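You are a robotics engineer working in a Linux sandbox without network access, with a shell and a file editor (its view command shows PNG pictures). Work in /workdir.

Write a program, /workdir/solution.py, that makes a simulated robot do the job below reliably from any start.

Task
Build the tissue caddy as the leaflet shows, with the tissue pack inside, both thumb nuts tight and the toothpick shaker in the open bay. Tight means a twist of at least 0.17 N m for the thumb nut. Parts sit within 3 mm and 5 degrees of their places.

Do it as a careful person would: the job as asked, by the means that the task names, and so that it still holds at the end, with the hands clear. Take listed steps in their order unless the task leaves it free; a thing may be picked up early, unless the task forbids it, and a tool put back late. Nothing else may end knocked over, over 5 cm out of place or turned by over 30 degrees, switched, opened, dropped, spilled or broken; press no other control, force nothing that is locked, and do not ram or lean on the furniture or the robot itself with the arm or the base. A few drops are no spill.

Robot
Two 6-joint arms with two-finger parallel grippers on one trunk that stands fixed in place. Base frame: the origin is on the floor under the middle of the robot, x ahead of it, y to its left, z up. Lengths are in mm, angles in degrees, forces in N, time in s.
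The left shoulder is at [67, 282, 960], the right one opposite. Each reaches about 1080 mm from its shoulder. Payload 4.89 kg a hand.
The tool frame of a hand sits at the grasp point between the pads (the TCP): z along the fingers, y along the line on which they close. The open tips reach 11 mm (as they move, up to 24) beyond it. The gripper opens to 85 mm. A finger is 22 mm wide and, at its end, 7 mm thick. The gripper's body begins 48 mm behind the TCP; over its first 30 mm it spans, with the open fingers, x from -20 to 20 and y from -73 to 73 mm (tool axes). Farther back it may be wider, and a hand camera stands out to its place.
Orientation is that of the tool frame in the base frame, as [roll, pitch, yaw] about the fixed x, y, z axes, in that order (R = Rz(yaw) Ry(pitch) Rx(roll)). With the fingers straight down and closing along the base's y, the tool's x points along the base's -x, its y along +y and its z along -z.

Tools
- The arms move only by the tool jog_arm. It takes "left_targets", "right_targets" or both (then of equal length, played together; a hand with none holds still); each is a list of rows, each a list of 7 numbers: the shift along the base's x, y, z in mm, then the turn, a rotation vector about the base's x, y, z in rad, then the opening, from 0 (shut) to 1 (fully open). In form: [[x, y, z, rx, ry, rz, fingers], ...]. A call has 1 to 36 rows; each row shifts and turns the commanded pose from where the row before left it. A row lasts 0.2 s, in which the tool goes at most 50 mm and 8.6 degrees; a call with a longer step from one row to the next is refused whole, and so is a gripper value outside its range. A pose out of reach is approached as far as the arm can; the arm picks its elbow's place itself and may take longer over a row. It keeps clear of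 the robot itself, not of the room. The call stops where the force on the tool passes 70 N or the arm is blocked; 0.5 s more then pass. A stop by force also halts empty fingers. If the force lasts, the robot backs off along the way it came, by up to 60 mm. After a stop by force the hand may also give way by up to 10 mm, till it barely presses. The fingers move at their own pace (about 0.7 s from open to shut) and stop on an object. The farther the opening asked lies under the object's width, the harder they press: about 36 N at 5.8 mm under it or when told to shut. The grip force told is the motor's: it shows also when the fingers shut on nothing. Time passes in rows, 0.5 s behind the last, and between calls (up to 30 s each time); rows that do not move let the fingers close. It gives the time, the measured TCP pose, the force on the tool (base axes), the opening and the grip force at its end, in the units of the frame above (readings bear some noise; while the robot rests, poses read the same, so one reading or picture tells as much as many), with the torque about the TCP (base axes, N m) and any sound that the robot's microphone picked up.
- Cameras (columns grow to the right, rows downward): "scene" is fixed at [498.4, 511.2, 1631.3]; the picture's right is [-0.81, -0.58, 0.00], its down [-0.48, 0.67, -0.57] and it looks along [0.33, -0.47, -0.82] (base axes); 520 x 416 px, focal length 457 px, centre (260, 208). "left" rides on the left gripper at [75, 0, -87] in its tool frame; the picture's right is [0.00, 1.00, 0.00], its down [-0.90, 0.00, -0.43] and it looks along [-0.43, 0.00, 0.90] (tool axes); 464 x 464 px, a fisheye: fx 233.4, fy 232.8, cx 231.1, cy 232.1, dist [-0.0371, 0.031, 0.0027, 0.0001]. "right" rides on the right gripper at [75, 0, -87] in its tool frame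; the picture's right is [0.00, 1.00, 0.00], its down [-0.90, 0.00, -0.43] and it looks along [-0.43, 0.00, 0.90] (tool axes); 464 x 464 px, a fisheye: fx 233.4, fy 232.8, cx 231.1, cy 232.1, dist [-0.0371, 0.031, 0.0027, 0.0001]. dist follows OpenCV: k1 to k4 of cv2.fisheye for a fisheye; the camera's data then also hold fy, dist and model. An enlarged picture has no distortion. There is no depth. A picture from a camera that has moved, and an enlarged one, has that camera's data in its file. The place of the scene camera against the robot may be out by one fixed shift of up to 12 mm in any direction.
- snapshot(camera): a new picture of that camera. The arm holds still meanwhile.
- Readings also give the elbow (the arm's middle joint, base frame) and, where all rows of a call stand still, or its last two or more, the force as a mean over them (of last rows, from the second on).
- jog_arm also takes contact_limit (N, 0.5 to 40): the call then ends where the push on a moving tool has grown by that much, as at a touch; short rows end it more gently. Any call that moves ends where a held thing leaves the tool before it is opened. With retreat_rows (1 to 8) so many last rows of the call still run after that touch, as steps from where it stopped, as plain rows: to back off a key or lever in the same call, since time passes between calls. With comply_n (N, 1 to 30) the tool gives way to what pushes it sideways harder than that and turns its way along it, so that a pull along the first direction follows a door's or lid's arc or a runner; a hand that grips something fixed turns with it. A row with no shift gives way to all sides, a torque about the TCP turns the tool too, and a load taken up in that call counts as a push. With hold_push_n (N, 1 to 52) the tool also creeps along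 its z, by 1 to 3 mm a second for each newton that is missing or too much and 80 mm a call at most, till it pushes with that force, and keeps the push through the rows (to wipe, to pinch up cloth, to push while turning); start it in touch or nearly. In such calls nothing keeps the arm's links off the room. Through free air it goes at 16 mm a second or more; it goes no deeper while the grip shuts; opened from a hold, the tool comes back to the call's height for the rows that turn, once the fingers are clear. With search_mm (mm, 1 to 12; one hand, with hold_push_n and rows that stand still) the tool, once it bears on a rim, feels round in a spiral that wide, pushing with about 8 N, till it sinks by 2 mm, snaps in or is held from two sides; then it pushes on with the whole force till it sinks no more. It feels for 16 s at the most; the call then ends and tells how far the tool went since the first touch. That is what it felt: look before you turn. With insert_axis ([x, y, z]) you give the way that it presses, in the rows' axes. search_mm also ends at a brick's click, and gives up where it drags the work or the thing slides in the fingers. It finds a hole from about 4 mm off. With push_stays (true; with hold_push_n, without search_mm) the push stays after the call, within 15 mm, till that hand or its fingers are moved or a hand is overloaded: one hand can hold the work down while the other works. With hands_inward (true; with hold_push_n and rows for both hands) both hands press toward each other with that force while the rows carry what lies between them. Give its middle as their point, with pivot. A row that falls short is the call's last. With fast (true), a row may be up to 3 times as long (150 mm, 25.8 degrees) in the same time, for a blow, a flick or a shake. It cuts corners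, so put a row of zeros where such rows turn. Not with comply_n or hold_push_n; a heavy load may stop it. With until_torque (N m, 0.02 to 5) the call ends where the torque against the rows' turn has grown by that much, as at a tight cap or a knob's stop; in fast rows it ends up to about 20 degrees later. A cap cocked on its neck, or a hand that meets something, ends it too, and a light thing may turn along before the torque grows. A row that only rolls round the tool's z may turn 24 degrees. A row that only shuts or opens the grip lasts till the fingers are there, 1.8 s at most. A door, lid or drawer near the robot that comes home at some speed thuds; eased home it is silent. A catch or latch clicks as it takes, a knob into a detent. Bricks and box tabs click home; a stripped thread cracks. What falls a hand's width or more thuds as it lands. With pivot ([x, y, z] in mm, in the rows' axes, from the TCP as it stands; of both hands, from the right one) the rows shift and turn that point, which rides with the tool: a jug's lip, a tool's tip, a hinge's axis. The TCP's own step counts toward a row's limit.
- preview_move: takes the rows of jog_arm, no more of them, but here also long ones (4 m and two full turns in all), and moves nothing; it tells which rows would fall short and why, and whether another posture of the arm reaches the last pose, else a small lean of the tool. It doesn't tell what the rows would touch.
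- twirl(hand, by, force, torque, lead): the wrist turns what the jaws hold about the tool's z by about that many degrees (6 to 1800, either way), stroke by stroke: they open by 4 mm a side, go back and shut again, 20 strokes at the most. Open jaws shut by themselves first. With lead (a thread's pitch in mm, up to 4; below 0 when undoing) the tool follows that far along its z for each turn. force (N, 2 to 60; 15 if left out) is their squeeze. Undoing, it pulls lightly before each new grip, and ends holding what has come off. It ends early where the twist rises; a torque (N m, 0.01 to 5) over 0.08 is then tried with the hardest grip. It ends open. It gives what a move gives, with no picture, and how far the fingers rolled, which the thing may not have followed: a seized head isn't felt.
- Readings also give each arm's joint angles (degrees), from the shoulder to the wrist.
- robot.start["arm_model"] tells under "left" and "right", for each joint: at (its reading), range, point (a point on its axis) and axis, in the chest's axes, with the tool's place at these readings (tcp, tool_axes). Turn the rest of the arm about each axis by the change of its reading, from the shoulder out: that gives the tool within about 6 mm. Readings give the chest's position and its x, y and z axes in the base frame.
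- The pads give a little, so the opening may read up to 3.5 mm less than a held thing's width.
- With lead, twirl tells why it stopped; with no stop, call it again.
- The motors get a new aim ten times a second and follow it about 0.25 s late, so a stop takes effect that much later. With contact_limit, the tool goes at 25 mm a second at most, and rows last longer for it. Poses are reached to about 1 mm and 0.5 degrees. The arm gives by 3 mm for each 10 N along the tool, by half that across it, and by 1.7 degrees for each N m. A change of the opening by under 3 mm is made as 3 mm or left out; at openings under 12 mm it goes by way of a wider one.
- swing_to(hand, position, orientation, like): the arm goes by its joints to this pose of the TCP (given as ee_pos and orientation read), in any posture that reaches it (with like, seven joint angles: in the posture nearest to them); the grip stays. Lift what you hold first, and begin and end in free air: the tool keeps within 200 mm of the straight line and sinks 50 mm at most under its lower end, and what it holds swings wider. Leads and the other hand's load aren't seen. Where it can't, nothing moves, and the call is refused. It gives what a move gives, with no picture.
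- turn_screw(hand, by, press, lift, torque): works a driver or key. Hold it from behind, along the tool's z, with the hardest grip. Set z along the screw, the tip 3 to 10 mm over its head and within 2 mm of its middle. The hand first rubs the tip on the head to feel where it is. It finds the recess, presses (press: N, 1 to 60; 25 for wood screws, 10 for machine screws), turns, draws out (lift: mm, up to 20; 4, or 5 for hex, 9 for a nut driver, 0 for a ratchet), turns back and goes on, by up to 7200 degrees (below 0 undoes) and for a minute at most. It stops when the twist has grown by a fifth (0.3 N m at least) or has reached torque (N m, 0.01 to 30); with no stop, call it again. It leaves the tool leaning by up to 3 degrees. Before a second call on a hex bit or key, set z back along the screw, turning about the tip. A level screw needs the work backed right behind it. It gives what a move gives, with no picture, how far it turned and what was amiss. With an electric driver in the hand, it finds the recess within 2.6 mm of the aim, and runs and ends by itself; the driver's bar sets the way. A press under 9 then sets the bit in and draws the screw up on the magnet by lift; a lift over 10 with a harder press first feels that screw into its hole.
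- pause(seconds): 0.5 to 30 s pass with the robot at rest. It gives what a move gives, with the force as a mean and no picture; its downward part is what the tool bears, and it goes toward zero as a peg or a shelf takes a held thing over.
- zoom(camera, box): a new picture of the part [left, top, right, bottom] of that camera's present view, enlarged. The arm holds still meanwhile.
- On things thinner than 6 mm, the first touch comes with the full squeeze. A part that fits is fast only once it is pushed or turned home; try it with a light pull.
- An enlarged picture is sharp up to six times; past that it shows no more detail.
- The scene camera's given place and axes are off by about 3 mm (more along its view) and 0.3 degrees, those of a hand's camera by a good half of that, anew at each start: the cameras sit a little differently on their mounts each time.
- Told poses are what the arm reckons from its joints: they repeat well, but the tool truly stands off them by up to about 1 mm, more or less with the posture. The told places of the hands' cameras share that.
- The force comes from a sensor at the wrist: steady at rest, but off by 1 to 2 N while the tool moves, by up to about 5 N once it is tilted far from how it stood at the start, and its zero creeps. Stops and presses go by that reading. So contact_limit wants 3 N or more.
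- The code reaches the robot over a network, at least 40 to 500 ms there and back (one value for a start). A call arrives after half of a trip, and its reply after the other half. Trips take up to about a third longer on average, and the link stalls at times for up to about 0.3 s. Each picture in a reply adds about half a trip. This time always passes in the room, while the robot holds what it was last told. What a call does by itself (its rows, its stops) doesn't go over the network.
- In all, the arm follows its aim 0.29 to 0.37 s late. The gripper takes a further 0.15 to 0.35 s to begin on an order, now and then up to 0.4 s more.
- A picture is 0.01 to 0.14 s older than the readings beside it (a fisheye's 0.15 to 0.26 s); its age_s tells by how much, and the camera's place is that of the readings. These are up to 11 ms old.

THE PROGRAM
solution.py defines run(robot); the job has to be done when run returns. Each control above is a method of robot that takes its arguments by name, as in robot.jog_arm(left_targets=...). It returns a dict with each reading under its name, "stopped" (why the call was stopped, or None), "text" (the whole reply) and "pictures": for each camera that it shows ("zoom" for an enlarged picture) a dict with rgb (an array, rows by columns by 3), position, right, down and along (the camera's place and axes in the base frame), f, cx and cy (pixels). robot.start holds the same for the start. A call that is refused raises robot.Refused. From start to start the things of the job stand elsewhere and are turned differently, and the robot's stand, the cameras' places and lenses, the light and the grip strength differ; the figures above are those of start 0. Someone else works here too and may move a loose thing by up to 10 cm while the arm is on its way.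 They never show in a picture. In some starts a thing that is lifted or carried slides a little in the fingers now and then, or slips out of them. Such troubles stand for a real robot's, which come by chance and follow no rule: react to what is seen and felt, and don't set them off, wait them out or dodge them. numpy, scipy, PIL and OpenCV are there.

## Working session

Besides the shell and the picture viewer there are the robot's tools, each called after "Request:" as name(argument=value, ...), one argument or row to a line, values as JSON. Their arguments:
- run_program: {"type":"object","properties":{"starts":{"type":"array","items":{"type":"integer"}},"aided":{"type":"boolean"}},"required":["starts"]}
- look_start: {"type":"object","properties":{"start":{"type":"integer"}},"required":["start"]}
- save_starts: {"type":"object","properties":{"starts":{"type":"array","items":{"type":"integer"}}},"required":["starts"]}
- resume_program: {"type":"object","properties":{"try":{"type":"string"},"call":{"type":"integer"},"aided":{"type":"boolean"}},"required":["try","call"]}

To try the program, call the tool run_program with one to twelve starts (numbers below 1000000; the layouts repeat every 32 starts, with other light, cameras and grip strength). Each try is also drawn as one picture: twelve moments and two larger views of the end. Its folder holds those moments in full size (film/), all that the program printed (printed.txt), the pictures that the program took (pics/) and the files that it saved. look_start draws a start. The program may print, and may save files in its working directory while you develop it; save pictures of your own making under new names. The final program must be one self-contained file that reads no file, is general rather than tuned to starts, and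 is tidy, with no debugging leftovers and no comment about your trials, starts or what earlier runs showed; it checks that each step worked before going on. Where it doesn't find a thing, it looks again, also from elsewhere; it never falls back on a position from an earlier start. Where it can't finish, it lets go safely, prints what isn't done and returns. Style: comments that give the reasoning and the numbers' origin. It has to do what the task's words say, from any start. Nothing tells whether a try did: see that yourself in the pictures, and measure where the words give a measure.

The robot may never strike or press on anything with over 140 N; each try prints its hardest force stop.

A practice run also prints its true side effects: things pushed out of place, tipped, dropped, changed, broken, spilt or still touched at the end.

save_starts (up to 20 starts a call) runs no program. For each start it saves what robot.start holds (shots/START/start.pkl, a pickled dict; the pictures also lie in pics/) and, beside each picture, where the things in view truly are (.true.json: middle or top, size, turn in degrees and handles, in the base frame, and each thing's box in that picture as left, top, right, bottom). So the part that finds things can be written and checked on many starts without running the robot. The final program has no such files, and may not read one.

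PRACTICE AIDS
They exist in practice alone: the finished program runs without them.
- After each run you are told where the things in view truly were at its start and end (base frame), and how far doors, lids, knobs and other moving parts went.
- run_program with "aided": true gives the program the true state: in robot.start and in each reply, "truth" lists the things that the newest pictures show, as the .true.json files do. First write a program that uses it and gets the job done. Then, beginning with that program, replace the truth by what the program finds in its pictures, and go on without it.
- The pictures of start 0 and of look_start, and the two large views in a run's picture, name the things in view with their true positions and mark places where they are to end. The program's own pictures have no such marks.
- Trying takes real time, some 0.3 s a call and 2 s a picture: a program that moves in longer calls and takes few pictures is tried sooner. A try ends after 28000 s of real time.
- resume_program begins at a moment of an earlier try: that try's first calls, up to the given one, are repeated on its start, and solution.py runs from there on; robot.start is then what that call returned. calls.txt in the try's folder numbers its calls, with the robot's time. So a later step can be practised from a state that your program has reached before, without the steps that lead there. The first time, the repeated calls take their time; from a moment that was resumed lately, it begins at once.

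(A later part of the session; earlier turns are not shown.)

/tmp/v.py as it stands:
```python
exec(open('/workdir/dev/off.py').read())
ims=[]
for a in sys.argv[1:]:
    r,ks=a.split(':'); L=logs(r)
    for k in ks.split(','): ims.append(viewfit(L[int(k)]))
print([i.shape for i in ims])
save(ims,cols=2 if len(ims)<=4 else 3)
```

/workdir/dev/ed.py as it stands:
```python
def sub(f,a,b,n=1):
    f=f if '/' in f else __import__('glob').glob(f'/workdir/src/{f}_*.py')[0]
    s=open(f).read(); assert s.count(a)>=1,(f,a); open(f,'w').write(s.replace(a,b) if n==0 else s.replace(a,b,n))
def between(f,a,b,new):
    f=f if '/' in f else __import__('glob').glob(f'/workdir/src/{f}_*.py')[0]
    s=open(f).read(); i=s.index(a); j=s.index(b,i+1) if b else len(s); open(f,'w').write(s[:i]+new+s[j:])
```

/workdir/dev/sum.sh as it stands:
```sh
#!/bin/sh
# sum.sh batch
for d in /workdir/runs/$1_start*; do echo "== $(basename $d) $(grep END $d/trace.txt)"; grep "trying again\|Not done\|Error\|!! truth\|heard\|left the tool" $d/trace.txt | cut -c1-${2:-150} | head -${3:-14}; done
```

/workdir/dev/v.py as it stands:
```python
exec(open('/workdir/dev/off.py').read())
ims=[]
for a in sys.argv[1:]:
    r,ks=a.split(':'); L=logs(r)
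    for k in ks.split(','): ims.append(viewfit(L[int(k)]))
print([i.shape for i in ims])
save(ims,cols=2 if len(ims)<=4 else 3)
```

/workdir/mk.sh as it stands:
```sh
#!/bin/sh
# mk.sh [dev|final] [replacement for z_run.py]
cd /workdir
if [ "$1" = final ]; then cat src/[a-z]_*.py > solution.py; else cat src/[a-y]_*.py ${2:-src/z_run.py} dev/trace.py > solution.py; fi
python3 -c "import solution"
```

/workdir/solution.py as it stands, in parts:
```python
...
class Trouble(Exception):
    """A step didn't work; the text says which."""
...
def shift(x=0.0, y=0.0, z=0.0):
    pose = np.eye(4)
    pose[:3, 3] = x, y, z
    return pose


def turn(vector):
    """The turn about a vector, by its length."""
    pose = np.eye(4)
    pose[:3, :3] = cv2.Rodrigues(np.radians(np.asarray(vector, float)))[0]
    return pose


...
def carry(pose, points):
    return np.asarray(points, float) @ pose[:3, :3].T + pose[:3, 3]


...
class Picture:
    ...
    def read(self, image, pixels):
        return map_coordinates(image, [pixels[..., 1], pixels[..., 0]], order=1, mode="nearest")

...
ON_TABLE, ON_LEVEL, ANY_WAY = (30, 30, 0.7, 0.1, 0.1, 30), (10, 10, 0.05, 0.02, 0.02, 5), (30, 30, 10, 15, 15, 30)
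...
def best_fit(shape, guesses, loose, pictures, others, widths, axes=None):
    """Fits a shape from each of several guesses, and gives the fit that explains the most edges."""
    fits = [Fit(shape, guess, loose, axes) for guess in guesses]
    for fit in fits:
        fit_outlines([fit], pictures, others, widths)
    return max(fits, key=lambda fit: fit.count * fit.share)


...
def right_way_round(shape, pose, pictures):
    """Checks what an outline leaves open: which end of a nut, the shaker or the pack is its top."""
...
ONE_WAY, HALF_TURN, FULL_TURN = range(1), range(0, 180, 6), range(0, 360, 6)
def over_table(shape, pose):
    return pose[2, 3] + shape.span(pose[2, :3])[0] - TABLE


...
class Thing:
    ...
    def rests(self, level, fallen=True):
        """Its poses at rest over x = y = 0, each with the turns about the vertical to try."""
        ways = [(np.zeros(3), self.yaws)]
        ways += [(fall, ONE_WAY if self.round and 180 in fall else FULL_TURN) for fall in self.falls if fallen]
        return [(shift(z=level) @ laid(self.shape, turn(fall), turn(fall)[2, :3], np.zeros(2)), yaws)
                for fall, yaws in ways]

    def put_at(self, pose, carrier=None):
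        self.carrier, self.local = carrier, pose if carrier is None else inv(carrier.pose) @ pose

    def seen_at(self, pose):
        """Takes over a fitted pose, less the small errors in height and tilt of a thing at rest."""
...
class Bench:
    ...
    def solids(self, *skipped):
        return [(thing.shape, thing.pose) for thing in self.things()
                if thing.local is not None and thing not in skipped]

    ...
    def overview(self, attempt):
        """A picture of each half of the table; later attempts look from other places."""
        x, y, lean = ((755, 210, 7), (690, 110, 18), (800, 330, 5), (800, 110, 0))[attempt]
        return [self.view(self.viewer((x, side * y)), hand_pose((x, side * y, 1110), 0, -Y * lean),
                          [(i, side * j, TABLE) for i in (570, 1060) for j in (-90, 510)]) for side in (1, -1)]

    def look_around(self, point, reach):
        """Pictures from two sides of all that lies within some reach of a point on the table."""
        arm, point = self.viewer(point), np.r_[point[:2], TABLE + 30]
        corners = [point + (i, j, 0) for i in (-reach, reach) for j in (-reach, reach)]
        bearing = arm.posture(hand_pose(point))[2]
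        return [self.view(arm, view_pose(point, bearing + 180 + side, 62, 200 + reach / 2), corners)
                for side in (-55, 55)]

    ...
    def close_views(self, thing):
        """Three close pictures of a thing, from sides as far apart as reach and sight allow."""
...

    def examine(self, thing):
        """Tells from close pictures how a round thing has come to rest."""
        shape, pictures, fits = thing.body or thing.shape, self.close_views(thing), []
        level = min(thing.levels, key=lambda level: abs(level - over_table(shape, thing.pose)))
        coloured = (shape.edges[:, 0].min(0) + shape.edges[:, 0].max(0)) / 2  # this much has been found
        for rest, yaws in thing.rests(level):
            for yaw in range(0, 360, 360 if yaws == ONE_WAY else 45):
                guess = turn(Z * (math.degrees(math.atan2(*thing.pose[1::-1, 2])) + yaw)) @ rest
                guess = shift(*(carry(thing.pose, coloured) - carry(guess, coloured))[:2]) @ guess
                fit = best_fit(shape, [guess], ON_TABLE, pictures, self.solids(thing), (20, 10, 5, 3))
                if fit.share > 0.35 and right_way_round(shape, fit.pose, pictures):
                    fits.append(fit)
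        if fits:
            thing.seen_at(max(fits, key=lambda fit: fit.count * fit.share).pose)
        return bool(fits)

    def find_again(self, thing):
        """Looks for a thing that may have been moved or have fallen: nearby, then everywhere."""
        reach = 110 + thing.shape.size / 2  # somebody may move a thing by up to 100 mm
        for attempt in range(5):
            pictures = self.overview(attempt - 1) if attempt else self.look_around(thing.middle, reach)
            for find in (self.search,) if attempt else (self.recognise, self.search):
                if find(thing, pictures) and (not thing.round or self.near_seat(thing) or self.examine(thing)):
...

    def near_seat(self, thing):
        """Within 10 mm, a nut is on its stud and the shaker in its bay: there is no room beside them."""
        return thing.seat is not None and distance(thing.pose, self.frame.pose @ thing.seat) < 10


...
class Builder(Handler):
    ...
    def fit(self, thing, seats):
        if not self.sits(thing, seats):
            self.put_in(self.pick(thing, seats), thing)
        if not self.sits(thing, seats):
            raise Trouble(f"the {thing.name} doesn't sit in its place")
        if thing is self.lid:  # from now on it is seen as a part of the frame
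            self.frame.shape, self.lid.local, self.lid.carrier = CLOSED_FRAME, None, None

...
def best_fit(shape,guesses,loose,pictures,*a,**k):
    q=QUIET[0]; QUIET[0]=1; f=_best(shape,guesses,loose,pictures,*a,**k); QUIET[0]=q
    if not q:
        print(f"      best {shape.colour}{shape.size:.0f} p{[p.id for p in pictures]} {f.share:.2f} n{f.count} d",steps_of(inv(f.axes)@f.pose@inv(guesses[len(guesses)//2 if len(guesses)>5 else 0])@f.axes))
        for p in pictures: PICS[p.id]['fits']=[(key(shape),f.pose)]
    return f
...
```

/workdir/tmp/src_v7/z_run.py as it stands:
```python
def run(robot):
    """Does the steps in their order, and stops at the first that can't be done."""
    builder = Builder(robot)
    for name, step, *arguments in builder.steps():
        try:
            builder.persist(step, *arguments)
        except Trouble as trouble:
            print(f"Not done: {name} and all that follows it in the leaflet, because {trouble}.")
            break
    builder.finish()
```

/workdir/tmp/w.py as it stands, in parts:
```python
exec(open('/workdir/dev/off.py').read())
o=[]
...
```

Request:
run_program(
  starts=[48,49,51,81,64,47,52,53,50,65,70,72],
  aided=true,
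)

```text
start 48: the program ran to its end; ended at 364 s after 142 calls; force stops 0; side effects: none; picture: runs/035_start48/film.png
truly, at the start (base frame, mm): caddy frame middle [913.0, -128.0, 787.0], turned -100.0 degrees; cross panel middle [732.0, 17.0, 779.0], turned -13.0 degrees; cross panel middle [752.0, 110.0, 779.0], turned -13.0 degrees; cross panel middle [766.0, 173.0, 779.0], turned -13.0 degrees; long panel middle [773.0, 204.0, 779.0], turned -13.0 degrees; long panel middle [745.0, 79.0, 779.0], turned -13.0 degrees; short panel middle [739.0, 48.0, 779.0], turned -13.0 degrees; short panel middle [759.0, 142.0, 779.0], turned -13.0 degrees; tissue pack middle [749.0, -175.0, 765.0], turned -139.0 degrees; slotted lid middle [859.0, -427.0, 756.0], turned -56.0 degrees; toothpick shaker middle [724.0, -67.0, 783.0], turned 27.0 degrees; thumb nut middle [657.0, -315.0, 747.0], turned -76.0 degrees; thumb nut middle [735.0, -275.0, 747.0], turned -147.0 degrees; lid rest middle [859.0, -427.0, 746.0], turned -56.0 degrees; panel stand middle [752.0, 110.0, 753.0], turned -103.0 degrees
truly, at the end (base frame, mm): caddy frame middle [739.0, -113.0, 787.0], turned -158.0 degrees; cross panel middle [732.0, 17.0, 779.0], turned -13.0 degrees; cross panel middle [752.0, 110.0, 779.0], turned -13.0 degrees; cross panel middle [766.0, 173.0, 779.0], turned -13.0 degrees; long panel middle [773.0, 204.0, 779.0], turned -13.0 degrees; long panel middle [745.0, 79.0, 779.0], turned -13.0 degrees; short panel middle [739.0, 48.0, 779.0], turned -13.0 degrees; short panel middle [759.0, 142.0, 779.0], turned -13.0 degrees; tissue pack middle [767.0, -102.0, 781.0], turned -158.0 degrees; slotted lid middle [859.0, -427.0, 756.0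], turned -56.0 degrees; toothpick shaker middle [637.0, 182.0, 783.0], turned 57.0 degrees; thumb nut middle [657.0, -315.0, 747.0], turned -76.0 degrees; thumb nut middle [735.0, -275.0, 747.0], turned -147.0 degrees; lid rest middle [859.0, -427.0, 746.0], turned -56.0 degrees; panel stand middle [752.0, 110.0, 753.0], turned -103.0 degrees

start 49: the program ran to its end; ended at 237 s after 104 calls; force stops 0; side effects: none; picture: runs/035_start49/film.png
truly, at the start (base frame, mm): caddy frame middle [760.0, 7.0, 787.0], turned 18.0 degrees; cross panel middle [849.0, 140.0, 779.0], turned -16.0 degrees; cross panel middle [876.0, 232.0, 779.0], turned -16.0 degrees; cross panel middle [894.0, 293.0, 779.0], turned -16.0 degrees; long panel middle [903.0, 324.0, 779.0], turned -16.0 degrees; long panel middle [867.0, 201.0, 779.0], turned -16.0 degrees; short panel middle [858.0, 170.0, 779.0], turned -16.0 degrees; short panel middle [885.0, 263.0, 779.0], turned -16.0 degrees; tissue pack middle [718.0, -194.0, 765.0], turned -84.0 degrees; slotted lid middle [850.0, -269.0, 756.0], turned -104.0 degrees; toothpick shaker middle [663.0, 142.0, 783.0], turned 79.0 degrees; thumb nut middle [759.0, 171.0, 747.0], turned -162.0 degrees; thumb nut middle [1021.0, -245.0, 747.0], turned -7.0 degrees; lid rest middle [850.0, -269.0, 746.0], turned -104.0 degrees; panel stand middle [876.0, 232.0, 753.0], turned -106.0 degrees
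truly, at the end (base frame, mm): caddy frame middle [752.0, 9.0, 787.0], turned 11.0 degrees; cross panel middle [849.0, 140.0, 779.0], turned -16.0 degrees; cross panel middle [876.0, 232.0, 779.0], turned -16.0 degrees; cross panel middle [894.0, 293.0, 779.0], turned -16.0 degrees; long panel middle [903.0, 324.0, 779.0], turned -16.0 degrees; long panel middle [867.0, 201.0, 779.0], turned -16.0 degrees; short panel middle [858.0, 170.0, 779.0], turned -16.0 degrees; short panel middle [885.0, 263.0, 779.0], turned -16.0 degrees; tissue pack middle [722.0, 3.0, 781.0], turned 11.0 degrees; slotted lid middle [850.0, -269.0, 756.0], turned -104.0 degrees; toothpick shaker middle [663.0, 142.0, 783.0], turned 79.0 degrees; thumb nut middle [759.0, 171.0, 747.0], turned -162.0 degrees; thumb nut middle [1021.0, -245.0, 747.0], turned -7.0 degrees; lid rest middle [850.0, -269.0, 746.0], turned -104.0 degrees

start 51: the program ran to its end; ended at 454 s after 208 calls; force stops 0; side effects: none; picture: runs/035_start51/film.png
truly, at the start (base frame, mm): caddy frame middle [859.0, -148.0, 787.0], turned 84.0 degrees; cross panel middle [848.0, 49.0, 779.0], turned 13.0 degrees; cross panel middle [826.0, 142.0, 779.0], turned 13.0 degrees; cross panel middle [811.0, 204.0, 779.0], turned 13.0 degrees; long panel middle [804.0, 236.0, 779.0], turned 13.0 degrees; long panel middle [834.0, 111.0, 779.0], turned 13.0 degrees; short panel middle [841.0, 80.0, 779.0], turned 13.0 degrees; short panel middle [819.0, 173.0, 779.0], turned 13.0 degrees; tissue pack middle [830.0, -408.0, 765.0], turned -72.0 degrees; slotted lid middle [1004.0, -388.0, 756.0], turned -109.0 degrees; toothpick shaker middle [718.0, 36.0, 783.0], turned 174.0 degrees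; thumb nut middle [697.0, -315.0, 747.0], turned 102.0 degrees; thumb nut middle [691.0, -140.0, 747.0], turned 81.0 degrees; panel stand middle [826.0, 142.0, 753.0], turned -77.0 degrees
truly, at the end (base frame, mm): caddy frame middle [719.0, -59.0, 787.0], turned 93.0 degrees; cross panel middle [848.0, 49.0, 779.0], turned 13.0 degrees; cross panel middle [826.0, 142.0, 779.0], turned 13.0 degrees; cross panel middle [811.0, 204.0, 779.0], turned 13.0 degrees; long panel middle [804.0, 236.0, 779.0], turned 13.0 degrees; long panel middle [834.0, 111.0, 779.0], turned 13.0 degrees; short panel middle [841.0, 80.0, 779.0], turned 13.0 degrees; short panel middle [819.0, 173.0, 779.0], turned 13.0 degrees; tissue pack middle [720.0, -89.0, 781.0], turned -87.0 degrees; slotted lid middle [1004.0, -388.0, 756.0], turned -109.0 degrees; toothpick shaker middle [691.0, 121.0, 783.0], turned 174.0 degrees; thumb nut middle [697.0, -315.0, 747.0], turned 102.0 degrees; thumb nut middle [681.0, -239.0, 747.0], turned 81.0 degrees

start 81: the program ran to its end; ended at 228 s after 104 calls; force stops 0; side effects: none; picture: runs/035_start81/film.png
truly, at the start (base frame, mm): caddy frame middle [760.0, 7.0, 787.0], turned 18.0 degrees; cross panel middle [849.0, 140.0, 779.0], turned -16.0 degrees; cross panel middle [876.0, 232.0, 779.0], turned -16.0 degrees; cross panel middle [894.0, 293.0, 779.0], turned -16.0 degrees; long panel middle [903.0, 324.0, 779.0], turned -16.0 degrees; long panel middle [867.0, 201.0, 779.0], turned -16.0 degrees; short panel middle [858.0, 170.0, 779.0], turned -16.0 degrees; short panel middle [885.0, 263.0, 779.0], turned -16.0 degrees; tissue pack middle [718.0, -194.0, 765.0], turned -84.0 degrees;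 slotted lid middle [850.0, -269.0, 756.0], turned -104.0 degrees; toothpick shaker middle [663.0, 142.0, 783.0], turned 79.0 degrees; thumb nut middle [759.0, 171.0, 747.0], turned -162.0 degrees; thumb nut middle [1021.0, -245.0, 747.0], turned -7.0 degrees; lid rest middle [850.0, -269.0, 746.0], turned -104.0 degrees; panel stand middle [876.0, 232.0, 753.0], turned -106.0 degrees
truly, at the end (base frame, mm): caddy frame middle [749.0, 8.0, 787.0], turned 11.0 degrees; cross panel middle [849.0, 140.0, 779.0], turned -16.0 degrees; cross panel middle [876.0, 232.0, 779.0], turned -16.0 degrees; cross panel middle [894.0, 293.0, 779.0], turned -16.0 degrees; long panel middle [903.0, 324.0, 779.0], turned -16.0 degrees; long panel middle [867.0, 201.0, 779.0], turned -16.0 degrees; short panel middle [858.0, 170.0, 779.0], turned -16.0 degrees; short panel middle [885.0, 263.0, 779.0], turned -16.0 degrees; tissue pack middle [719.0, 2.0, 781.0], turned -169.0 degrees; slotted lid middle [850.0, -269.0, 756.0], turned -104.0 degrees; toothpick shaker middle [663.0, 142.0, 783.0], turned 79.0 degrees; thumb nut middle [759.0, 171.0, 747.0], turned -162.0 degrees; thumb nut middle [1021.0, -245.0, 747.0], turned -7.0 degrees; lid rest middle [850.0, -269.0, 746.0], turned -104.0 degrees

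start 64: the program ran to its end; ended at 355 s after 163 calls; force stops 0; side effects: none; picture: runs/035_start64/film.png
truly, at the start (base frame, mm): caddy frame middle [848.0, 42.0, 787.0], turned -98.0 degrees; cross panel middle [905.0, 253.0, 779.0], turned 13.0 degrees; cross panel middle [884.0, 346.0, 779.0], turned 13.0 degrees; cross panel middle [870.0, 409.0, 779.0], turned 13.0 degrees; long panel middle [863.0, 440.0, 779.0], turned 13.0 degrees; long panel middle [891.0, 315.0, 779.0], turned 13.0 degrees; short panel middle [898.0, 284.0, 779.0], turned 13.0 degrees; short panel middle [877.0, 378.0, 779.0], turned 13.0 degrees; tissue pack middle [686.0, -110.0, 765.0], turned -141.0 degrees; slotted lid middle [875.0, -266.0, 756.0], turned -62.0 degrees; toothpick shaker middle [1000.0, 28.0, 783.0], turned 18.0 degrees; thumb nut middle [711.0, 244.0, 747.0], turned -73.0 degrees; thumb nut middle [946.0, -32.0, 747.0], turned -94.0 degrees; panel stand middle [884.0, 346.0, 753.0], turned -77.0 degrees
truly, at the end (base frame, mm): caddy frame middle [782.0, 54.0, 787.0], turned -73.0 degrees; cross panel middle [905.0, 253.0, 779.0], turned 13.0 degrees; cross panel middle [884.0, 346.0, 779.0], turned 13.0 degrees; cross panel middle [870.0, 409.0, 779.0], turned 13.0 degrees; long panel middle [863.0, 440.0, 779.0], turned 13.0 degrees; long panel middle [891.0, 315.0, 779.0], turned 13.0 degrees; short panel middle [898.0, 284.0, 779.0], turned 13.0 degrees; short panel middle [877.0, 378.0, 779.0], turned 13.0 degrees; tissue pack middle [773.0, 82.0, 781.0], turned 107.0 degrees; slotted lid middle [875.0, -266.0, 756.0], turned -62.0 degrees; toothpick shaker middle [1000.0, 28.0, 783.0], turned 18.0 degrees; thumb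 nut middle [711.0, 244.0, 747.0], turned -73.0 degrees; thumb nut middle [946.0, -32.0, 747.0], turned -94.0 degrees; panel stand middle [884.0, 346.0, 753.0], turned -77.0 degrees

start 47: the program ran to its end; ended at 452 s after 207 calls; force stops 0; side effects: none; picture: runs/035_start47/film.png
truly, at the start (base frame, mm): caddy frame middle [910.0, 27.0, 787.0], turned 97.0 degrees; cross panel middle [668.0, 215.0, 779.0], turned -32.0 degrees; cross panel middle [720.0, 296.0, 779.0], turned -32.0 degrees; cross panel middle [754.0, 350.0, 779.0], turned -32.0 degrees; long panel middle [771.0, 377.0, 779.0], turned -32.0 degrees; long panel middle [702.0, 269.0, 779.0], turned -32.0 degrees; short panel middle [685.0, 242.0, 779.0], turned -32.0 degrees; short panel middle [737.0, 323.0, 779.0], turned -32.0 degrees; tissue pack middle [758.0, -260.0, 765.0], turned 69.0 degrees; slotted lid middle [926.0, -218.0, 756.0], turned -121.0 degrees; toothpick shaker middle [719.0, -114.0, 783.0], turned 128.0 degrees; thumb nut middle [746.0, 63.0, 747.0], turned -89.0 degrees; thumb nut middle [788.0, 50.0, 747.0], turned 175.0 degrees; panel stand middle [720.0, 296.0, 753.0], turned -122.0 degrees; lid rest middle [926.0, -218.0, 746.0], turned -121.0 degrees
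truly, at the end (base frame, mm): caddy frame middle [784.0, 50.0, 787.0], turned 106.0 degrees; cross panel middle [668.0, 215.0, 779.0], turned -32.0 degrees; cross panel middle [720.0, 296.0, 779.0], turned -32.0 degrees; cross panel middle [754.0, 350.0, 779.0], turned -32.0 degrees; long panel middle [771.0, 377.0, 779.0], turned -32.0 degrees; long panel middle [702.0, 269.0, 779.0], turned -32.0 degrees; short panel middle [685.0, 242.0, 779.0], turned -32.0 degrees; short panel middle [737.0, 323.0, 779.0], turned -32.0 degrees; tissue pack middle [720.0, -408.0, 765.0], turned 68.0 degrees; slotted lid middle [926.0, -218.0, 756.0], turned -121.0 degrees; toothpick shaker middle [719.0, -114.0, 783.0], turned 128.0 degrees; thumb nut middle [627.0, 121.0, 747.0], turned -89.0 degrees; thumb nut middle [647.0, 42.0, 747.0], turned 176.0 degrees; panel stand middle [720.0, 296.0, 753.0], turned -122.0 degrees

start 52: the program ran to its end; ended at 386 s after 175 calls; force stops 0; side effects: none; picture: runs/035_start52/film.png
truly, at the start (base frame, mm): caddy frame middle [885.0, -25.0, 787.0], turned -92.0 degrees; cross panel middle [824.0, 191.0, 779.0], turned -15.0 degrees; cross panel middle [849.0, 283.0, 779.0], turned -15.0 degrees; cross panel middle [865.0, 345.0, 779.0], turned -15.0 degrees; long panel middle [874.0, 376.0, 779.0], turned -15.0 degrees; long panel middle [840.0, 252.0, 779.0], turned -15.0 degrees; short panel middle [832.0, 222.0, 779.0], turned -15.0 degrees; short panel middle [857.0, 314.0, 779.0], turned -15.0 degrees; tissue pack middle [687.0, -195.0, 765.0], turned -59.0 degrees; slotted lid middle [872.0, -320.0, 756.0], turned -67.0 degrees; toothpick shaker middle [695.0, 49.0, 783.0], turned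 81.0 degrees; thumb nut middle [725.0, 109.0, 747.0], turned -54.0 degrees; thumb nut middle [722.0, -53.0, 747.0], turned 7.0 degrees; panel stand middle [849.0, 283.0, 753.0], turned -105.0 degrees
truly, at the end (base frame, mm): caddy frame middle [769.0, -15.0, 787.0], turned -114.0 degrees; cross panel middle [824.0, 191.0, 779.0], turned -15.0 degrees; cross panel middle [849.0, 283.0, 779.0], turned -15.0 degrees; cross panel middle [865.0, 345.0, 779.0], turned -15.0 degrees; long panel middle [874.0, 376.0, 779.0], turned -15.0 degrees; long panel middle [840.0, 252.0, 779.0], turned -15.0 degrees; short panel middle [832.0, 222.0, 779.0], turned -15.0 degrees; short panel middle [857.0, 314.0, 779.0], turned -15.0 degrees; tissue pack middle [781.0, 13.0, 781.0], turned 67.0 degrees; slotted lid middle [872.0, -320.0, 756.0], turned -67.0 degrees; toothpick shaker middle [695.0, 49.0, 783.0], turned 81.0 degrees; thumb nut middle [725.0, 109.0, 747.0], turned -54.0 degrees; thumb nut middle [629.0, -21.0, 747.0], turned 7.0 degrees; panel stand middle [849.0, 283.0, 753.0], turned -105.0 degrees; lid rest middle [872.0, -320.0, 746.0], turned -67.0 degrees

start 53: the program ran to its end; ended at 333 s after 147 calls; force stops 0; side effects: none; picture: runs/035_start53/film.png
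truly, at the start (base frame, mm): caddy frame middle [910.0, -89.0, 787.0], turned -149.0 degrees; cross panel middle [882.0, 97.0, 779.0], turned 33.0 degrees; cross panel middle [830.0, 178.0, 779.0], turned 33.0 degrees; cross panel middle [796.0, 232.0, 779.0], turned 33.0 degrees; long panel middle [778.0, 258.0, 779.0], turned 33.0 degrees; long panel middle [847.0, 151.0, 779.0], turned 33.0 degrees; short panel middle [865.0, 124.0, 779.0], turned 33.0 degrees; short panel middle [813.0, 205.0, 779.0], turned 33.0 degrees; tissue pack middle [776.0, -394.0, 765.0], turned -83.0 degrees; slotted lid middle [942.0, -332.0, 756.0], turned -90.0 degrees; toothpick shaker middle [845.0, -282.0, 783.0], turned 92.0 degrees; thumb nut middle [738.0, -106.0, 747.0], turned -4.0 degrees; thumb nut middle [828.0, -488.0, 747.0], turned 173.0 degrees; lid rest middle [942.0, -332.0, 746.0], turned -90.0 degrees
truly, at the end (base frame, mm): caddy frame middle [739.0, 0.0, 787.0], turned -68.0 degrees; cross panel middle [882.0, 97.0, 779.0], turned 33.0 degrees; cross panel middle [830.0, 178.0, 779.0], turned 33.0 degrees; cross panel middle [796.0, 232.0, 779.0], turned 33.0 degrees; long panel middle [778.0, 258.0, 779.0], turned 33.0 degrees; long panel middle [847.0, 151.0, 779.0], turned 33.0 degrees; short panel middle [865.0, 124.0, 779.0], turned 33.0 degrees; short panel middle [813.0, 205.0, 779.0], turned 33.0 degrees; tissue pack middle [727.0, 29.0, 781.0], turned 112.0 degrees; slotted lid middle [942.0, -332.0, 756.0], turned -90.0 degrees; toothpick shaker middle [846.0, -281.0, 783.0], turned 91.0 degrees; thumb nut middle [678.0, -120.0, 747.0], turned -4.0 degrees; thumb nut middle [828.0, -488.0, 747.0], turned 173.0 degrees

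start 50: the program ran to its end; ended at 368 s after 167 calls; force stops 0; side effects: none; picture: runs/035_start50/film.png
truly, at the start (base frame, mm): caddy frame middle [804.0, -65.0, 787.0], turned -66.0 degrees; cross panel middle [780.0, 121.0, 779.0], turned 2.0 degrees; cross panel middle [776.0, 217.0, 779.0], turned 2.0 degrees; cross panel middle [774.0, 281.0, 779.0], turned 2.0 degrees; long panel middle [773.0, 313.0, 779.0], turned 2.0 degrees; long panel middle [778.0, 185.0, 779.0], turned 2.0 degrees; short panel middle [779.0, 153.0, 779.0], turned 2.0 degrees; short panel middle [775.0, 249.0, 779.0], turned 2.0 degrees; tissue pack middle [755.0, -463.0, 765.0], turned -30.0 degrees; slotted lid middle [934.0, -311.0, 756.0], turned -87.0 degrees; toothpick shaker middle [694.0, -306.0, 783.0], turned 149.0 degrees; thumb nut middle [628.0, -131.0, 747.0], turned 7.0 degrees; thumb nut middle [650.0, 19.0, 747.0], turned -113.0 degrees; panel stand middle [776.0, 217.0, 753.0], turned -88.0 degrees; lid rest middle [934.0, -311.0, 746.0], turned -87.0 degrees
truly, at the end (base frame, mm): caddy frame middle [733.0, -65.0, 787.0], turned -113.0 degrees; cross panel middle [780.0, 121.0, 779.0], turned 2.0 degrees; cross panel middle [776.0, 217.0, 779.0], turned 2.0 degrees; cross panel middle [774.0, 281.0, 779.0], turned 2.0 degrees; long panel middle [773.0, 313.0, 779.0], turned 2.0 degrees; long panel middle [778.0, 185.0, 779.0], turned 2.0 degrees; short panel middle [779.0, 153.0, 779.0], turned 2.0 degrees; short panel middle [775.0, 249.0, 779.0], turned 2.0 degrees; tissue pack middle [744.0, -37.0, 781.0], turned 67.0 degrees; slotted lid middle [934.0, -311.0, 756.0], turned -87.0 degrees; toothpick shaker middle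 [694.0, -306.0, 783.0], turned 149.0 degrees; thumb nut middle [626.0, -240.0, 747.0], turned 7.0 degrees; thumb nut middle [650.0, 19.0, 747.0], turned -113.0 degrees; panel stand middle [776.0, 217.0, 753.0], turned -88.0 degrees

start 65: the program ran to its end; ended at 269 s after 122 calls; force stops 0; side effects: none; picture: runs/035_start65/film.png
truly, at the start (base frame, mm): caddy frame middle [879.0, -28.0, 787.0], turned -86.0 degrees; cross panel middle [871.0, 187.0, 779.0], turned -24.0 degrees; cross panel middle [910.0, 275.0, 779.0], turned -24.0 degrees; cross panel middle [936.0, 333.0, 779.0], turned -24.0 degrees; long panel middle [949.0, 362.0, 779.0], turned -24.0 degrees; long panel middle [897.0, 246.0, 779.0], turned -24.0 degrees; short panel middle [884.0, 216.0, 779.0], turned -24.0 degrees; short panel middle [923.0, 304.0, 779.0], turned -24.0 degrees; tissue pack middle [787.0, -246.0, 765.0], turned -93.0 degrees; slotted lid middle [933.0, -326.0, 756.0], turned -58.0 degrees; toothpick shaker middle [751.0, -19.0, 783.0], turned 64.0 degrees; thumb nut middle [689.0, 90.0, 747.0], turned -146.0 degrees; thumb nut middle [985.0, 17.0, 747.0], turned 95.0 degrees; lid rest middle [933.0, -326.0, 746.0], turned -58.0 degrees; panel stand middle [910.0, 275.0, 753.0], turned -114.0 degrees
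truly, at the end (base frame, mm): caddy frame middle [768.0, -9.0, 787.0], turned -110.0 degrees; cross panel middle [871.0, 187.0, 779.0], turned -24.0 degrees; cross panel middle [910.0, 275.0, 779.0], turned -24.0 degrees; cross panel middle [936.0, 333.0, 779.0], turned -24.0 degrees; long panel middle [949.0, 362.0, 779.0], turned -24.0 degrees; long panel middle [897.0, 246.0, 779.0], turned -24.0 degrees; short panel middle [884.0, 216.0, 779.0], turned -24.0 degrees; short panel middle [923.0, 304.0, 779.0], turned -24.0 degrees; tissue pack middle [778.0, 19.0, 781.0], turned -110.0 degrees; slotted lid middle [933.0, -326.0, 756.0], turned -58.0 degrees; toothpick shaker middle [688.0, -200.0, 783.0], turned 64.0 degrees; thumb nut middle [689.0, 90.0, 747.0], turned -146.0 degrees; thumb nut middle [985.0, 17.0, 747.0], turned 95.0 degrees

start 70: the program ran to its end; ended at 316 s after 131 calls; force stops 0; side effects: none; picture: runs/035_start70/film.png
truly, at the start (base frame, mm): caddy frame middle [880.0, -64.0, 787.0], turned -91.0 degrees; cross panel middle [907.0, 143.0, 779.0], turned -2.0 degrees; cross panel middle [911.0, 239.0, 779.0], turned -2.0 degrees; cross panel middle [913.0, 303.0, 779.0], turned -2.0 degrees; long panel middle [914.0, 335.0, 779.0], turned -2.0 degrees; long panel middle [910.0, 207.0, 779.0], turned -2.0 degrees; short panel middle [909.0, 175.0, 779.0], turned -2.0 degrees; short panel middle [912.0, 271.0, 779.0], turned -2.0 degrees; tissue pack middle [736.0, -49.0, 765.0], turned 58.0 degrees; slotted lid middle [881.0, -355.0, 756.0], turned -120.0 degrees; toothpick shaker middle [653.0, -205.0, 783.0], turned 18.0 degrees; thumb nut middle [671.0, 125.0, 747.0], turned -155.0 degrees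; thumb nut middle [983.0, -195.0, 747.0], turned 70.0 degrees; black tray middle [215.0, 830.0, 755.0], turned 0.0 degrees; lid rest middle [881.0, -355.0, 746.0], turned -120.0 degrees
truly, at the end (base frame, mm): caddy frame middle [762.0, -7.0, 787.0], turned -98.0 degrees; cross panel middle [907.0, 143.0, 779.0], turned -2.0 degrees; cross panel middle [911.0, 239.0, 779.0], turned -2.0 degrees; cross panel middle [913.0, 303.0, 779.0], turned -2.0 degrees; long panel middle [914.0, 335.0, 779.0], turned -2.0 degrees; long panel middle [910.0, 207.0, 779.0], turned -2.0 degrees; short panel middle [909.0, 175.0, 779.0], turned -2.0 degrees; short panel middle [912.0, 271.0, 779.0], turned -2.0 degrees; tissue pack middle [766.0, 23.0, 781.0], turned 82.0 degrees; slotted lid middle [882.0, -355.0, 756.0], turned -119.0 degrees; toothpick shaker middle [653.0, -205.0, 783.0], turned 18.0 degrees; thumb nut middle [671.0, 125.0, 747.0], turned -155.0 degrees; lid rest middle [881.0, -355.0, 746.0], turned -120.0 degrees

start 72: the program ran to its end; ended at 287 s after 135 calls; force stops 0; side effects: none; picture: runs/035_start72/film.png
truly, at the start (base frame, mm): caddy frame middle [978.0, -121.0, 787.0], turned -98.0 degrees; cross panel middle [736.0, 73.0, 779.0], turned -10.0 degrees; cross panel middle [751.0, 168.0, 779.0], turned -10.0 degrees; cross panel middle [762.0, 231.0, 779.0], turned -10.0 degrees; long panel middle [767.0, 263.0, 779.0], turned -10.0 degrees; long panel middle [746.0, 137.0, 779.0], turned -10.0 degrees; short panel middle [741.0, 105.0, 779.0], turned -10.0 degrees; short panel middle [757.0, 200.0, 779.0], turned -10.0 degrees; tissue pack middle [816.0, -324.0, 765.0], turned -71.0 degrees;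 slotted lid middle [951.0, -363.0, 756.0], turned -102.0 degrees; toothpick shaker middle [791.0, -63.0, 783.0], turned 62.0 degrees; thumb nut middle [856.0, 100.0, 747.0], turned -171.0 degrees; thumb nut middle [755.0, -426.0, 747.0], turned -66.0 degrees; panel stand middle [751.0, 168.0, 753.0], turned -100.0 degrees
truly, at the end (base frame, mm): caddy frame middle [712.0, -84.0, 787.0], turned -89.0 degrees; cross panel middle [736.0, 73.0, 779.0], turned -10.0 degrees; cross panel middle [751.0, 168.0, 779.0], turned -10.0 degrees; cross panel middle [762.0, 231.0, 779.0], turned -10.0 degrees; long panel middle [767.0, 263.0, 779.0], turned -10.0 degrees; long panel middle [746.0, 137.0, 779.0], turned -10.0 degrees; short panel middle [741.0, 105.0, 779.0], turned -10.0 degrees; short panel middle [757.0, 200.0, 779.0], turned -10.0 degrees; tissue pack middle [711.0, -54.0, 781.0], turned -88.0 degrees; slotted lid middle [951.0, -363.0, 756.0], turned -102.0 degrees; toothpick shaker middle [688.0, -300.0, 783.0], turned 32.0 degrees; thumb nut middle [856.0, 100.0, 747.0], turned -171.0 degrees; thumb nut middle [755.0, -426.0, 747.0], turned -66.0 degrees; panel stand middle [751.0, 168.0, 753.0], turned -100.0 degrees
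```

```bash
cd /workdir && dev/sum.sh 035 150 7 2>&1 | grep -v "truth" | head -60; awk '/INJECTED drop/{f=1} f' runs/035_start47/trace.txt | grep -v -E "walnut|find_again frame" | cut -c1-170 | head -40
```

```text
== 035_start47 END [207 452s] 75 pictures, cpu 30
trying again: the tissue pack isn't where it was
trying again: the tissue pack isn't where it was
trying again: the tissue pack isn't where it was
trying again: the tissue pack isn't where it was
== 035_start48 END [142 364s] 47 pictures, cpu 18
== 035_start49 END [104 237s] 36 pictures, cpu 12
== 035_start50 END [167 368s] 52 pictures, cpu 21
== 035_start51 END [208 454s] 71 pictures, cpu 27
trying again: the tissue pack isn't where it was
trying again: the tissue pack isn't where it was
trying again: the tissue pack isn't where it was
== 035_start52 END [175 386s] 53 pictures, cpu 20
== 035_start53 END [147 333s] 49 pictures, cpu 19
trying again: the tissue pack isn't where it was
== 035_start64 END [163 355s] 49 pictures, cpu 14
== 035_start65 END [122 269s] 43 pictures, cpu 16
== 035_start70 END [131 316s] 44 pictures, cpu 14
== 035_start72 END [135 287s] 47 pictures, cpu 17
== 035_start81 END [104 228s] 36 pictures, cpu 13
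INJECTED drop tissue pack [ 718.93 -410.07  740.  ]
[114 251s] recover 0.0
      !! truth tissue pack [ 720. -408.  765.] yaw 68.0 tilt 0 off [ 15.13  -4.38 -87.28] -1
   found (784.58,48.45,740.00) yaw 105.46 tilt 0.00
[120 266s] find_again tissue pack
      best blue131 p[42, 43] 0.07 n13 d [-9.37 -7.31 -0.1   0.    0.   16.13]
      best blue131 p[42, 43] 0.00 n0 d [ 0.  0.  0. -0.  0.  0.]
      best blue131 p[42, 43] 0.00 n0 d [ 0. -0.  0.  0.  0.  0.]
      best blue131 p[42, 43] 0.56 n113 d [ 19.79  -4.53 -79.24  -9.69  -5.23  -3.98]
      best blue131 p[42, 43] 0.00 n0 d [ 0.  0.  0. -0.  0.  0.]
      best blue131 p[42, 43] 0.00 n0 d [ 0. -0.  0.  0.  0.  0.]
      best blue131 p[42, 43] 0.86 n173 d [-3.93  0.43  1.01  0.01  0.01  1.03]
   found (695.93,-396.98,768.00) yaw 68.09 tilt 90.00
[125 277s] fit tissue pack 
[125 277s] stand_up tissue pack
[125 277s] set_aside tissue pack
   grasp tissue pack   right [ 719.12 -406.31  780.27] (68.08575754952629, array([ 0.,  0., -0.])) goal (707.08,-378.06,768.00) yaw -21.91 tilt 90.00
      best blue131 p[44] 0.32 n32 d [ 1.08 -0.83  0.3   0.01 -0.02 -2.59]
trying again: the tissue pack isn't where it was
[127 280s] recover 
   found (784.56,48.52,740.00) yaw 105.47 tilt 0.00
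[133 293s] find_again tissue pack
      best blue131 p[47, 48] 0.84 n168 d [-0.76 -0.04  1.06  0.01  0.03  0.01]
      best blue131 p[47, 48] 0.00 n0 d [ 0.  0.  0. -0.  0.  0.]
      best blue131 p[47, 48] 0.00 n0 d [-0.  0.  0. -0.  0.  0.]
      best blue131 p[47, 48] 0.86 n173 d [-0.12 -0.51  0.9   1.66  3.52 -0.09]
      best blue131 p[47, 48] 0.00 n0 d [ 0.  0.  0. -0.  0.  0.]
      best blue131 p[47, 48] 0.00 n0 d [-0.  0.  0. -0.  0.  0.]
      best blue131 p[47, 48] 0.84 n168 d [-0.   -0.    1.06  0.01  0.03  0.  ]
   found (695.17,-397.03,768.00) yaw 68.10 tilt 90.00
[138 305s] fit tissue pack 
[138 305s] stand_up tissue pack
[138 305s] set_aside tissue pack
   grasp tissue pack   right [ 718.37 -406.35  780.27] (68.10053371745198, array([ 0.,  0., -0.])) goal (707.07,-378.06,768.00) yaw -21.90 tilt 90.00
      best blue131 p[49] 0.44 n44 d [ 2.64 -1.44  0.32  0.01  0.01  0.1 ]
trying again: the tissue pack isn't where it was
[140 308s] recover 
   found (784.61,48.35,740.00) yaw 105.49 tilt 0.00
[146 321s] find_again tissue pack
      best blue131 p[52, 53] 0.85 n171 d [0.45 0.05 0.94 0.01 0.03 0.09]
```

```bash
cd /workdir && tail -22 runs/035_start47/trace.txt | cut -c1-170; echo; awk '/INJECTED drop/{f=1} f' runs/035_start51/trace.txt | grep -E "found|truth|trying|locate|stand_up" | grep -v "740.00) yaw 9" | cut -c1-150 | head -24;  python3 dev/v.py 035_start47:42,43,44,47
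```

```text
[193 422s] find_again frame
      best walnut273 p[70, 71] 0.92 n491 d [-0.03  0.3  -0.43 -0.   -0.01 -0.01]
      best walnut273 p[70, 71] 0.03 n18 d [-9.73  9.75 -0.01 -0.   -0.    0.09]
   found (784.55,48.56,740.00) yaw 105.47 tilt 0.00
[198 433s] find_again tissue pack
      best blue131 p[72, 73] 0.81 n163 d [ 0.36 -0.3   0.81  0.01  0.02  0.17]
      best blue131 p[72, 73] 0.00 n0 d [ 0.  0.  0. -0.  0.  0.]
      best blue131 p[72, 73] 0.00 n0 d [ 0.  0.  0.  0.  0. -0.]
      best blue131 p[72, 73] 0.79 n158 d [ 0.45  0.17  2.04  0.85  3.34 -0.29]
      best blue131 p[72, 73] 0.00 n0 d [ 0.  0.  0. -0.  0.  0.]
      best blue131 p[72, 73] 0.00 n0 d [ 0.  0.  0.  0.  0. -0.]
      best blue131 p[72, 73] 0.81 n163 d [-0.02  0.03  0.84  0.01  0.02 -0.  ]
   found (695.38,-397.24,768.00) yaw 68.14 tilt 90.00
[203 444s] fit tissue pack 
[203 444s] stand_up tissue pack
[203 444s] set_aside tissue pack
   grasp tissue pack   right [ 718.58 -406.55  780.27] (68.14016017554636, array([ 0.,  0., -0.])) goal (707.05,-378.05,768.00) yaw -21.86 tilt 90.00
      best blue131 p[74] 0.35 n35 d [ 1.57 -0.7   0.36  0.01 -0.02 -2.53]
trying again: the tissue pack isn't where it was
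trying again: the tissue pack isn't where it was
Not done: the tissue pack and all that follows it in the leaflet, because the tissue pack isn't where it was.
END [207 452s] 75 pictures, cpu 30

      !! truth tissue pack [ 741. -420.  768.] yaw -70.0 tilt 90 off [-42.14 -13.73 -82.53] 2
      locate blue131 p[42, 43] ['717,-429,767,110 s0.77 0.82', '764,-412,767,-70 s0.77 0.82', '717,-429,767,110 s0.70 0.82']
   found (764.23,-411.75,768.00) yaw 109.74 tilt 90.00
[122 268s] stand_up tissue pack
      !! truth tissue pack [ 741. -421.  801.] yaw 133.0 tilt 90 off [ 0.3  -0.81  0.  ] -7
   found (763.90,-411.45,801.00) yaw 174.60 tilt 90.00
trying again: the tissue pack isn't where it was
   found (764.20,-411.91,801.00) yaw -175.04 tilt 90.00
[148 326s] stand_up tissue pack
trying again: the tissue pack isn't where it was
   found (764.48,-411.54,801.00) yaw -2.39 tilt 90.00
[159 351s] stand_up tissue pack
trying again: the tissue pack isn't where it was
   found (764.02,-411.22,801.00) yaw -0.38 tilt 90.00
[170 376s] stand_up tissue pack
   found (741.37,-420.44,740.00) yaw 22.82 tilt 0.00
[(464, 464, 3), (464, 464, 3), (464, 464, 3), (464, 464, 3)]
```

View /workdir/tmp/a.png

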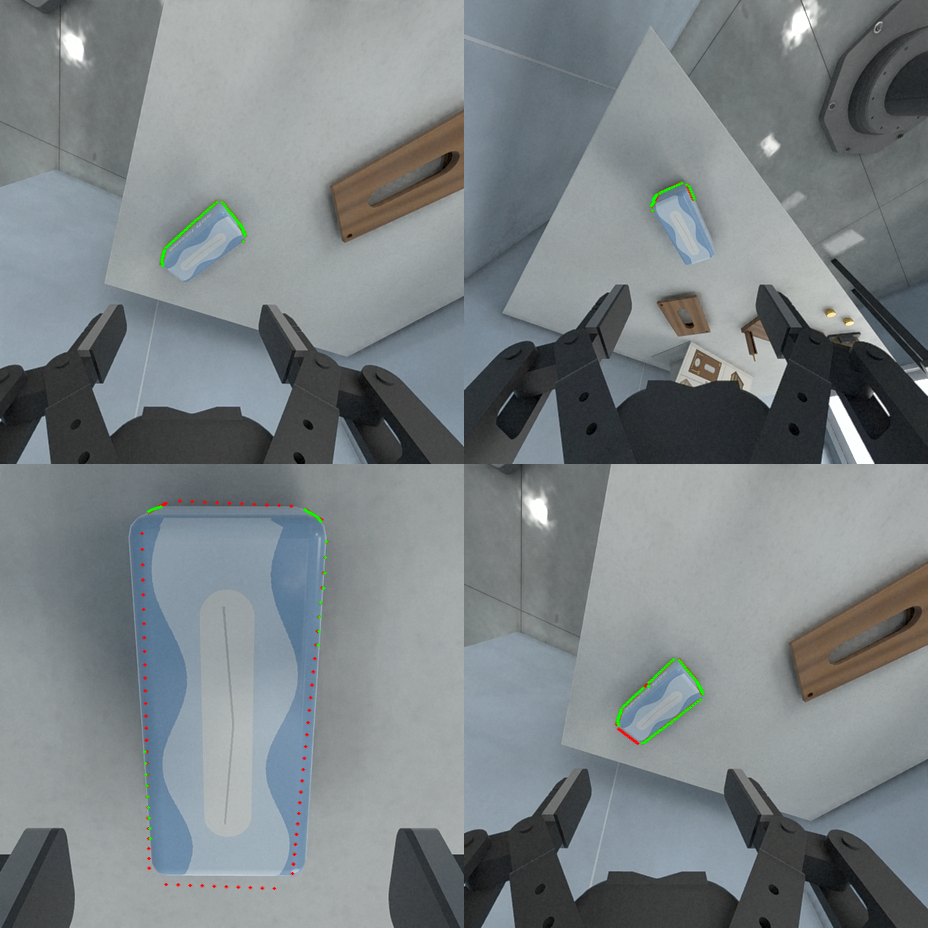

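```bash
cd /workdir && cat > tmp/e.py <<'E'
import sys; sys.path.insert(0,'/workdir/dev')
from ed import *
between('e','    def examine(self, thing):','    def near_seat','''    def examine(self, thing):
        """Tells from close pictures how a round thing or the pack has come to rest."""
        shape, pictures = thing.body or thing.shape, self.close_views(thing)
        fits = [best_fit(shape, [guess], ON_TABLE, pictures, self.solids(thing), (20, 10, 5, 3))
                for guess in thing.lookalikes()]
        fits = [fit for fit in fits if fit.share > 0.35 and right_way_round(shape, fit.pose, pictures)]
        if fits:
            thing.seen_at(max(fits, key=lambda fit: fit.count * fit.share).pose)
        return bool(fits)

    def find_again(self, thing):
        """Looks for a thing that may have been moved or have fallen: nearby, then everywhere."""
        reach = 110 + thing.shape.size / 2  # somebody may move a thing by up to 100 mm
        plain = not (thing.round or thing is self.pack)
        for attempt in range(5):
            pictures = self.overview(attempt - 1) if attempt else self.look_around(thing.middle, reach)
            for find in (self.search,) if attempt else (self.recognise, self.search):
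                if find(thing, pictures) and (plain or self.near_seat(thing) or self.examine(thing)):
                    return
        raise Trouble(f"the {thing.name} is lost")

''')
sub('e','''    def put_at(self, pose, carrier=None):
''','''    def lookalikes(self):
        """The poses at rest that distant pictures can't tell from its present one."""
        shape, poses = self.body or self.shape, []
        height = over_table(shape, self.pose)
        if not self.round:  # the pack's section is nearly square
            rolled = [self.pose @ shift(*shape.middle) @ turn(X * roll) @ shift(*-shape.middle)
                      for roll in range(0, 360, 90)]
            return [shift(z=height - over_table(shape, pose)) @ pose for pose in rolled]
        coloured = (shape.edges[:, 0].min(0) + shape.edges[:, 0].max(0)) / 2  # this much has been found
        for rest, yaws in self.rests(min(self.levels, key=lambda level: abs(level - height))):
            for yaw in range(0, 360, 360 if yaws == ONE_WAY else 45):
                pose = turn(Z * (math.degrees(math.atan2(*self.pose[1::-1, 2])) + yaw)) @ rest
                poses.append(shift(*(carry(self.pose, coloured) - carry(pose, coloured))[:2]) @ pose)
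        return poses

    def put_at(self, pose, carrier=None):
''')
sub('e','''"""Within 10 mm, a nut is on its stud and the shaker in its bay: there is no room beside them."""''','''"""Within 10 mm, a nut is on its stud and the shaker or pack in its bay: there is no room beside them."""''')
E
python3 tmp/e.py && ./mk.sh dev dev/z_pack.py && python3 -c "import ast;ast.parse(open('solution.py').read())"
```

```text
(no output)
```

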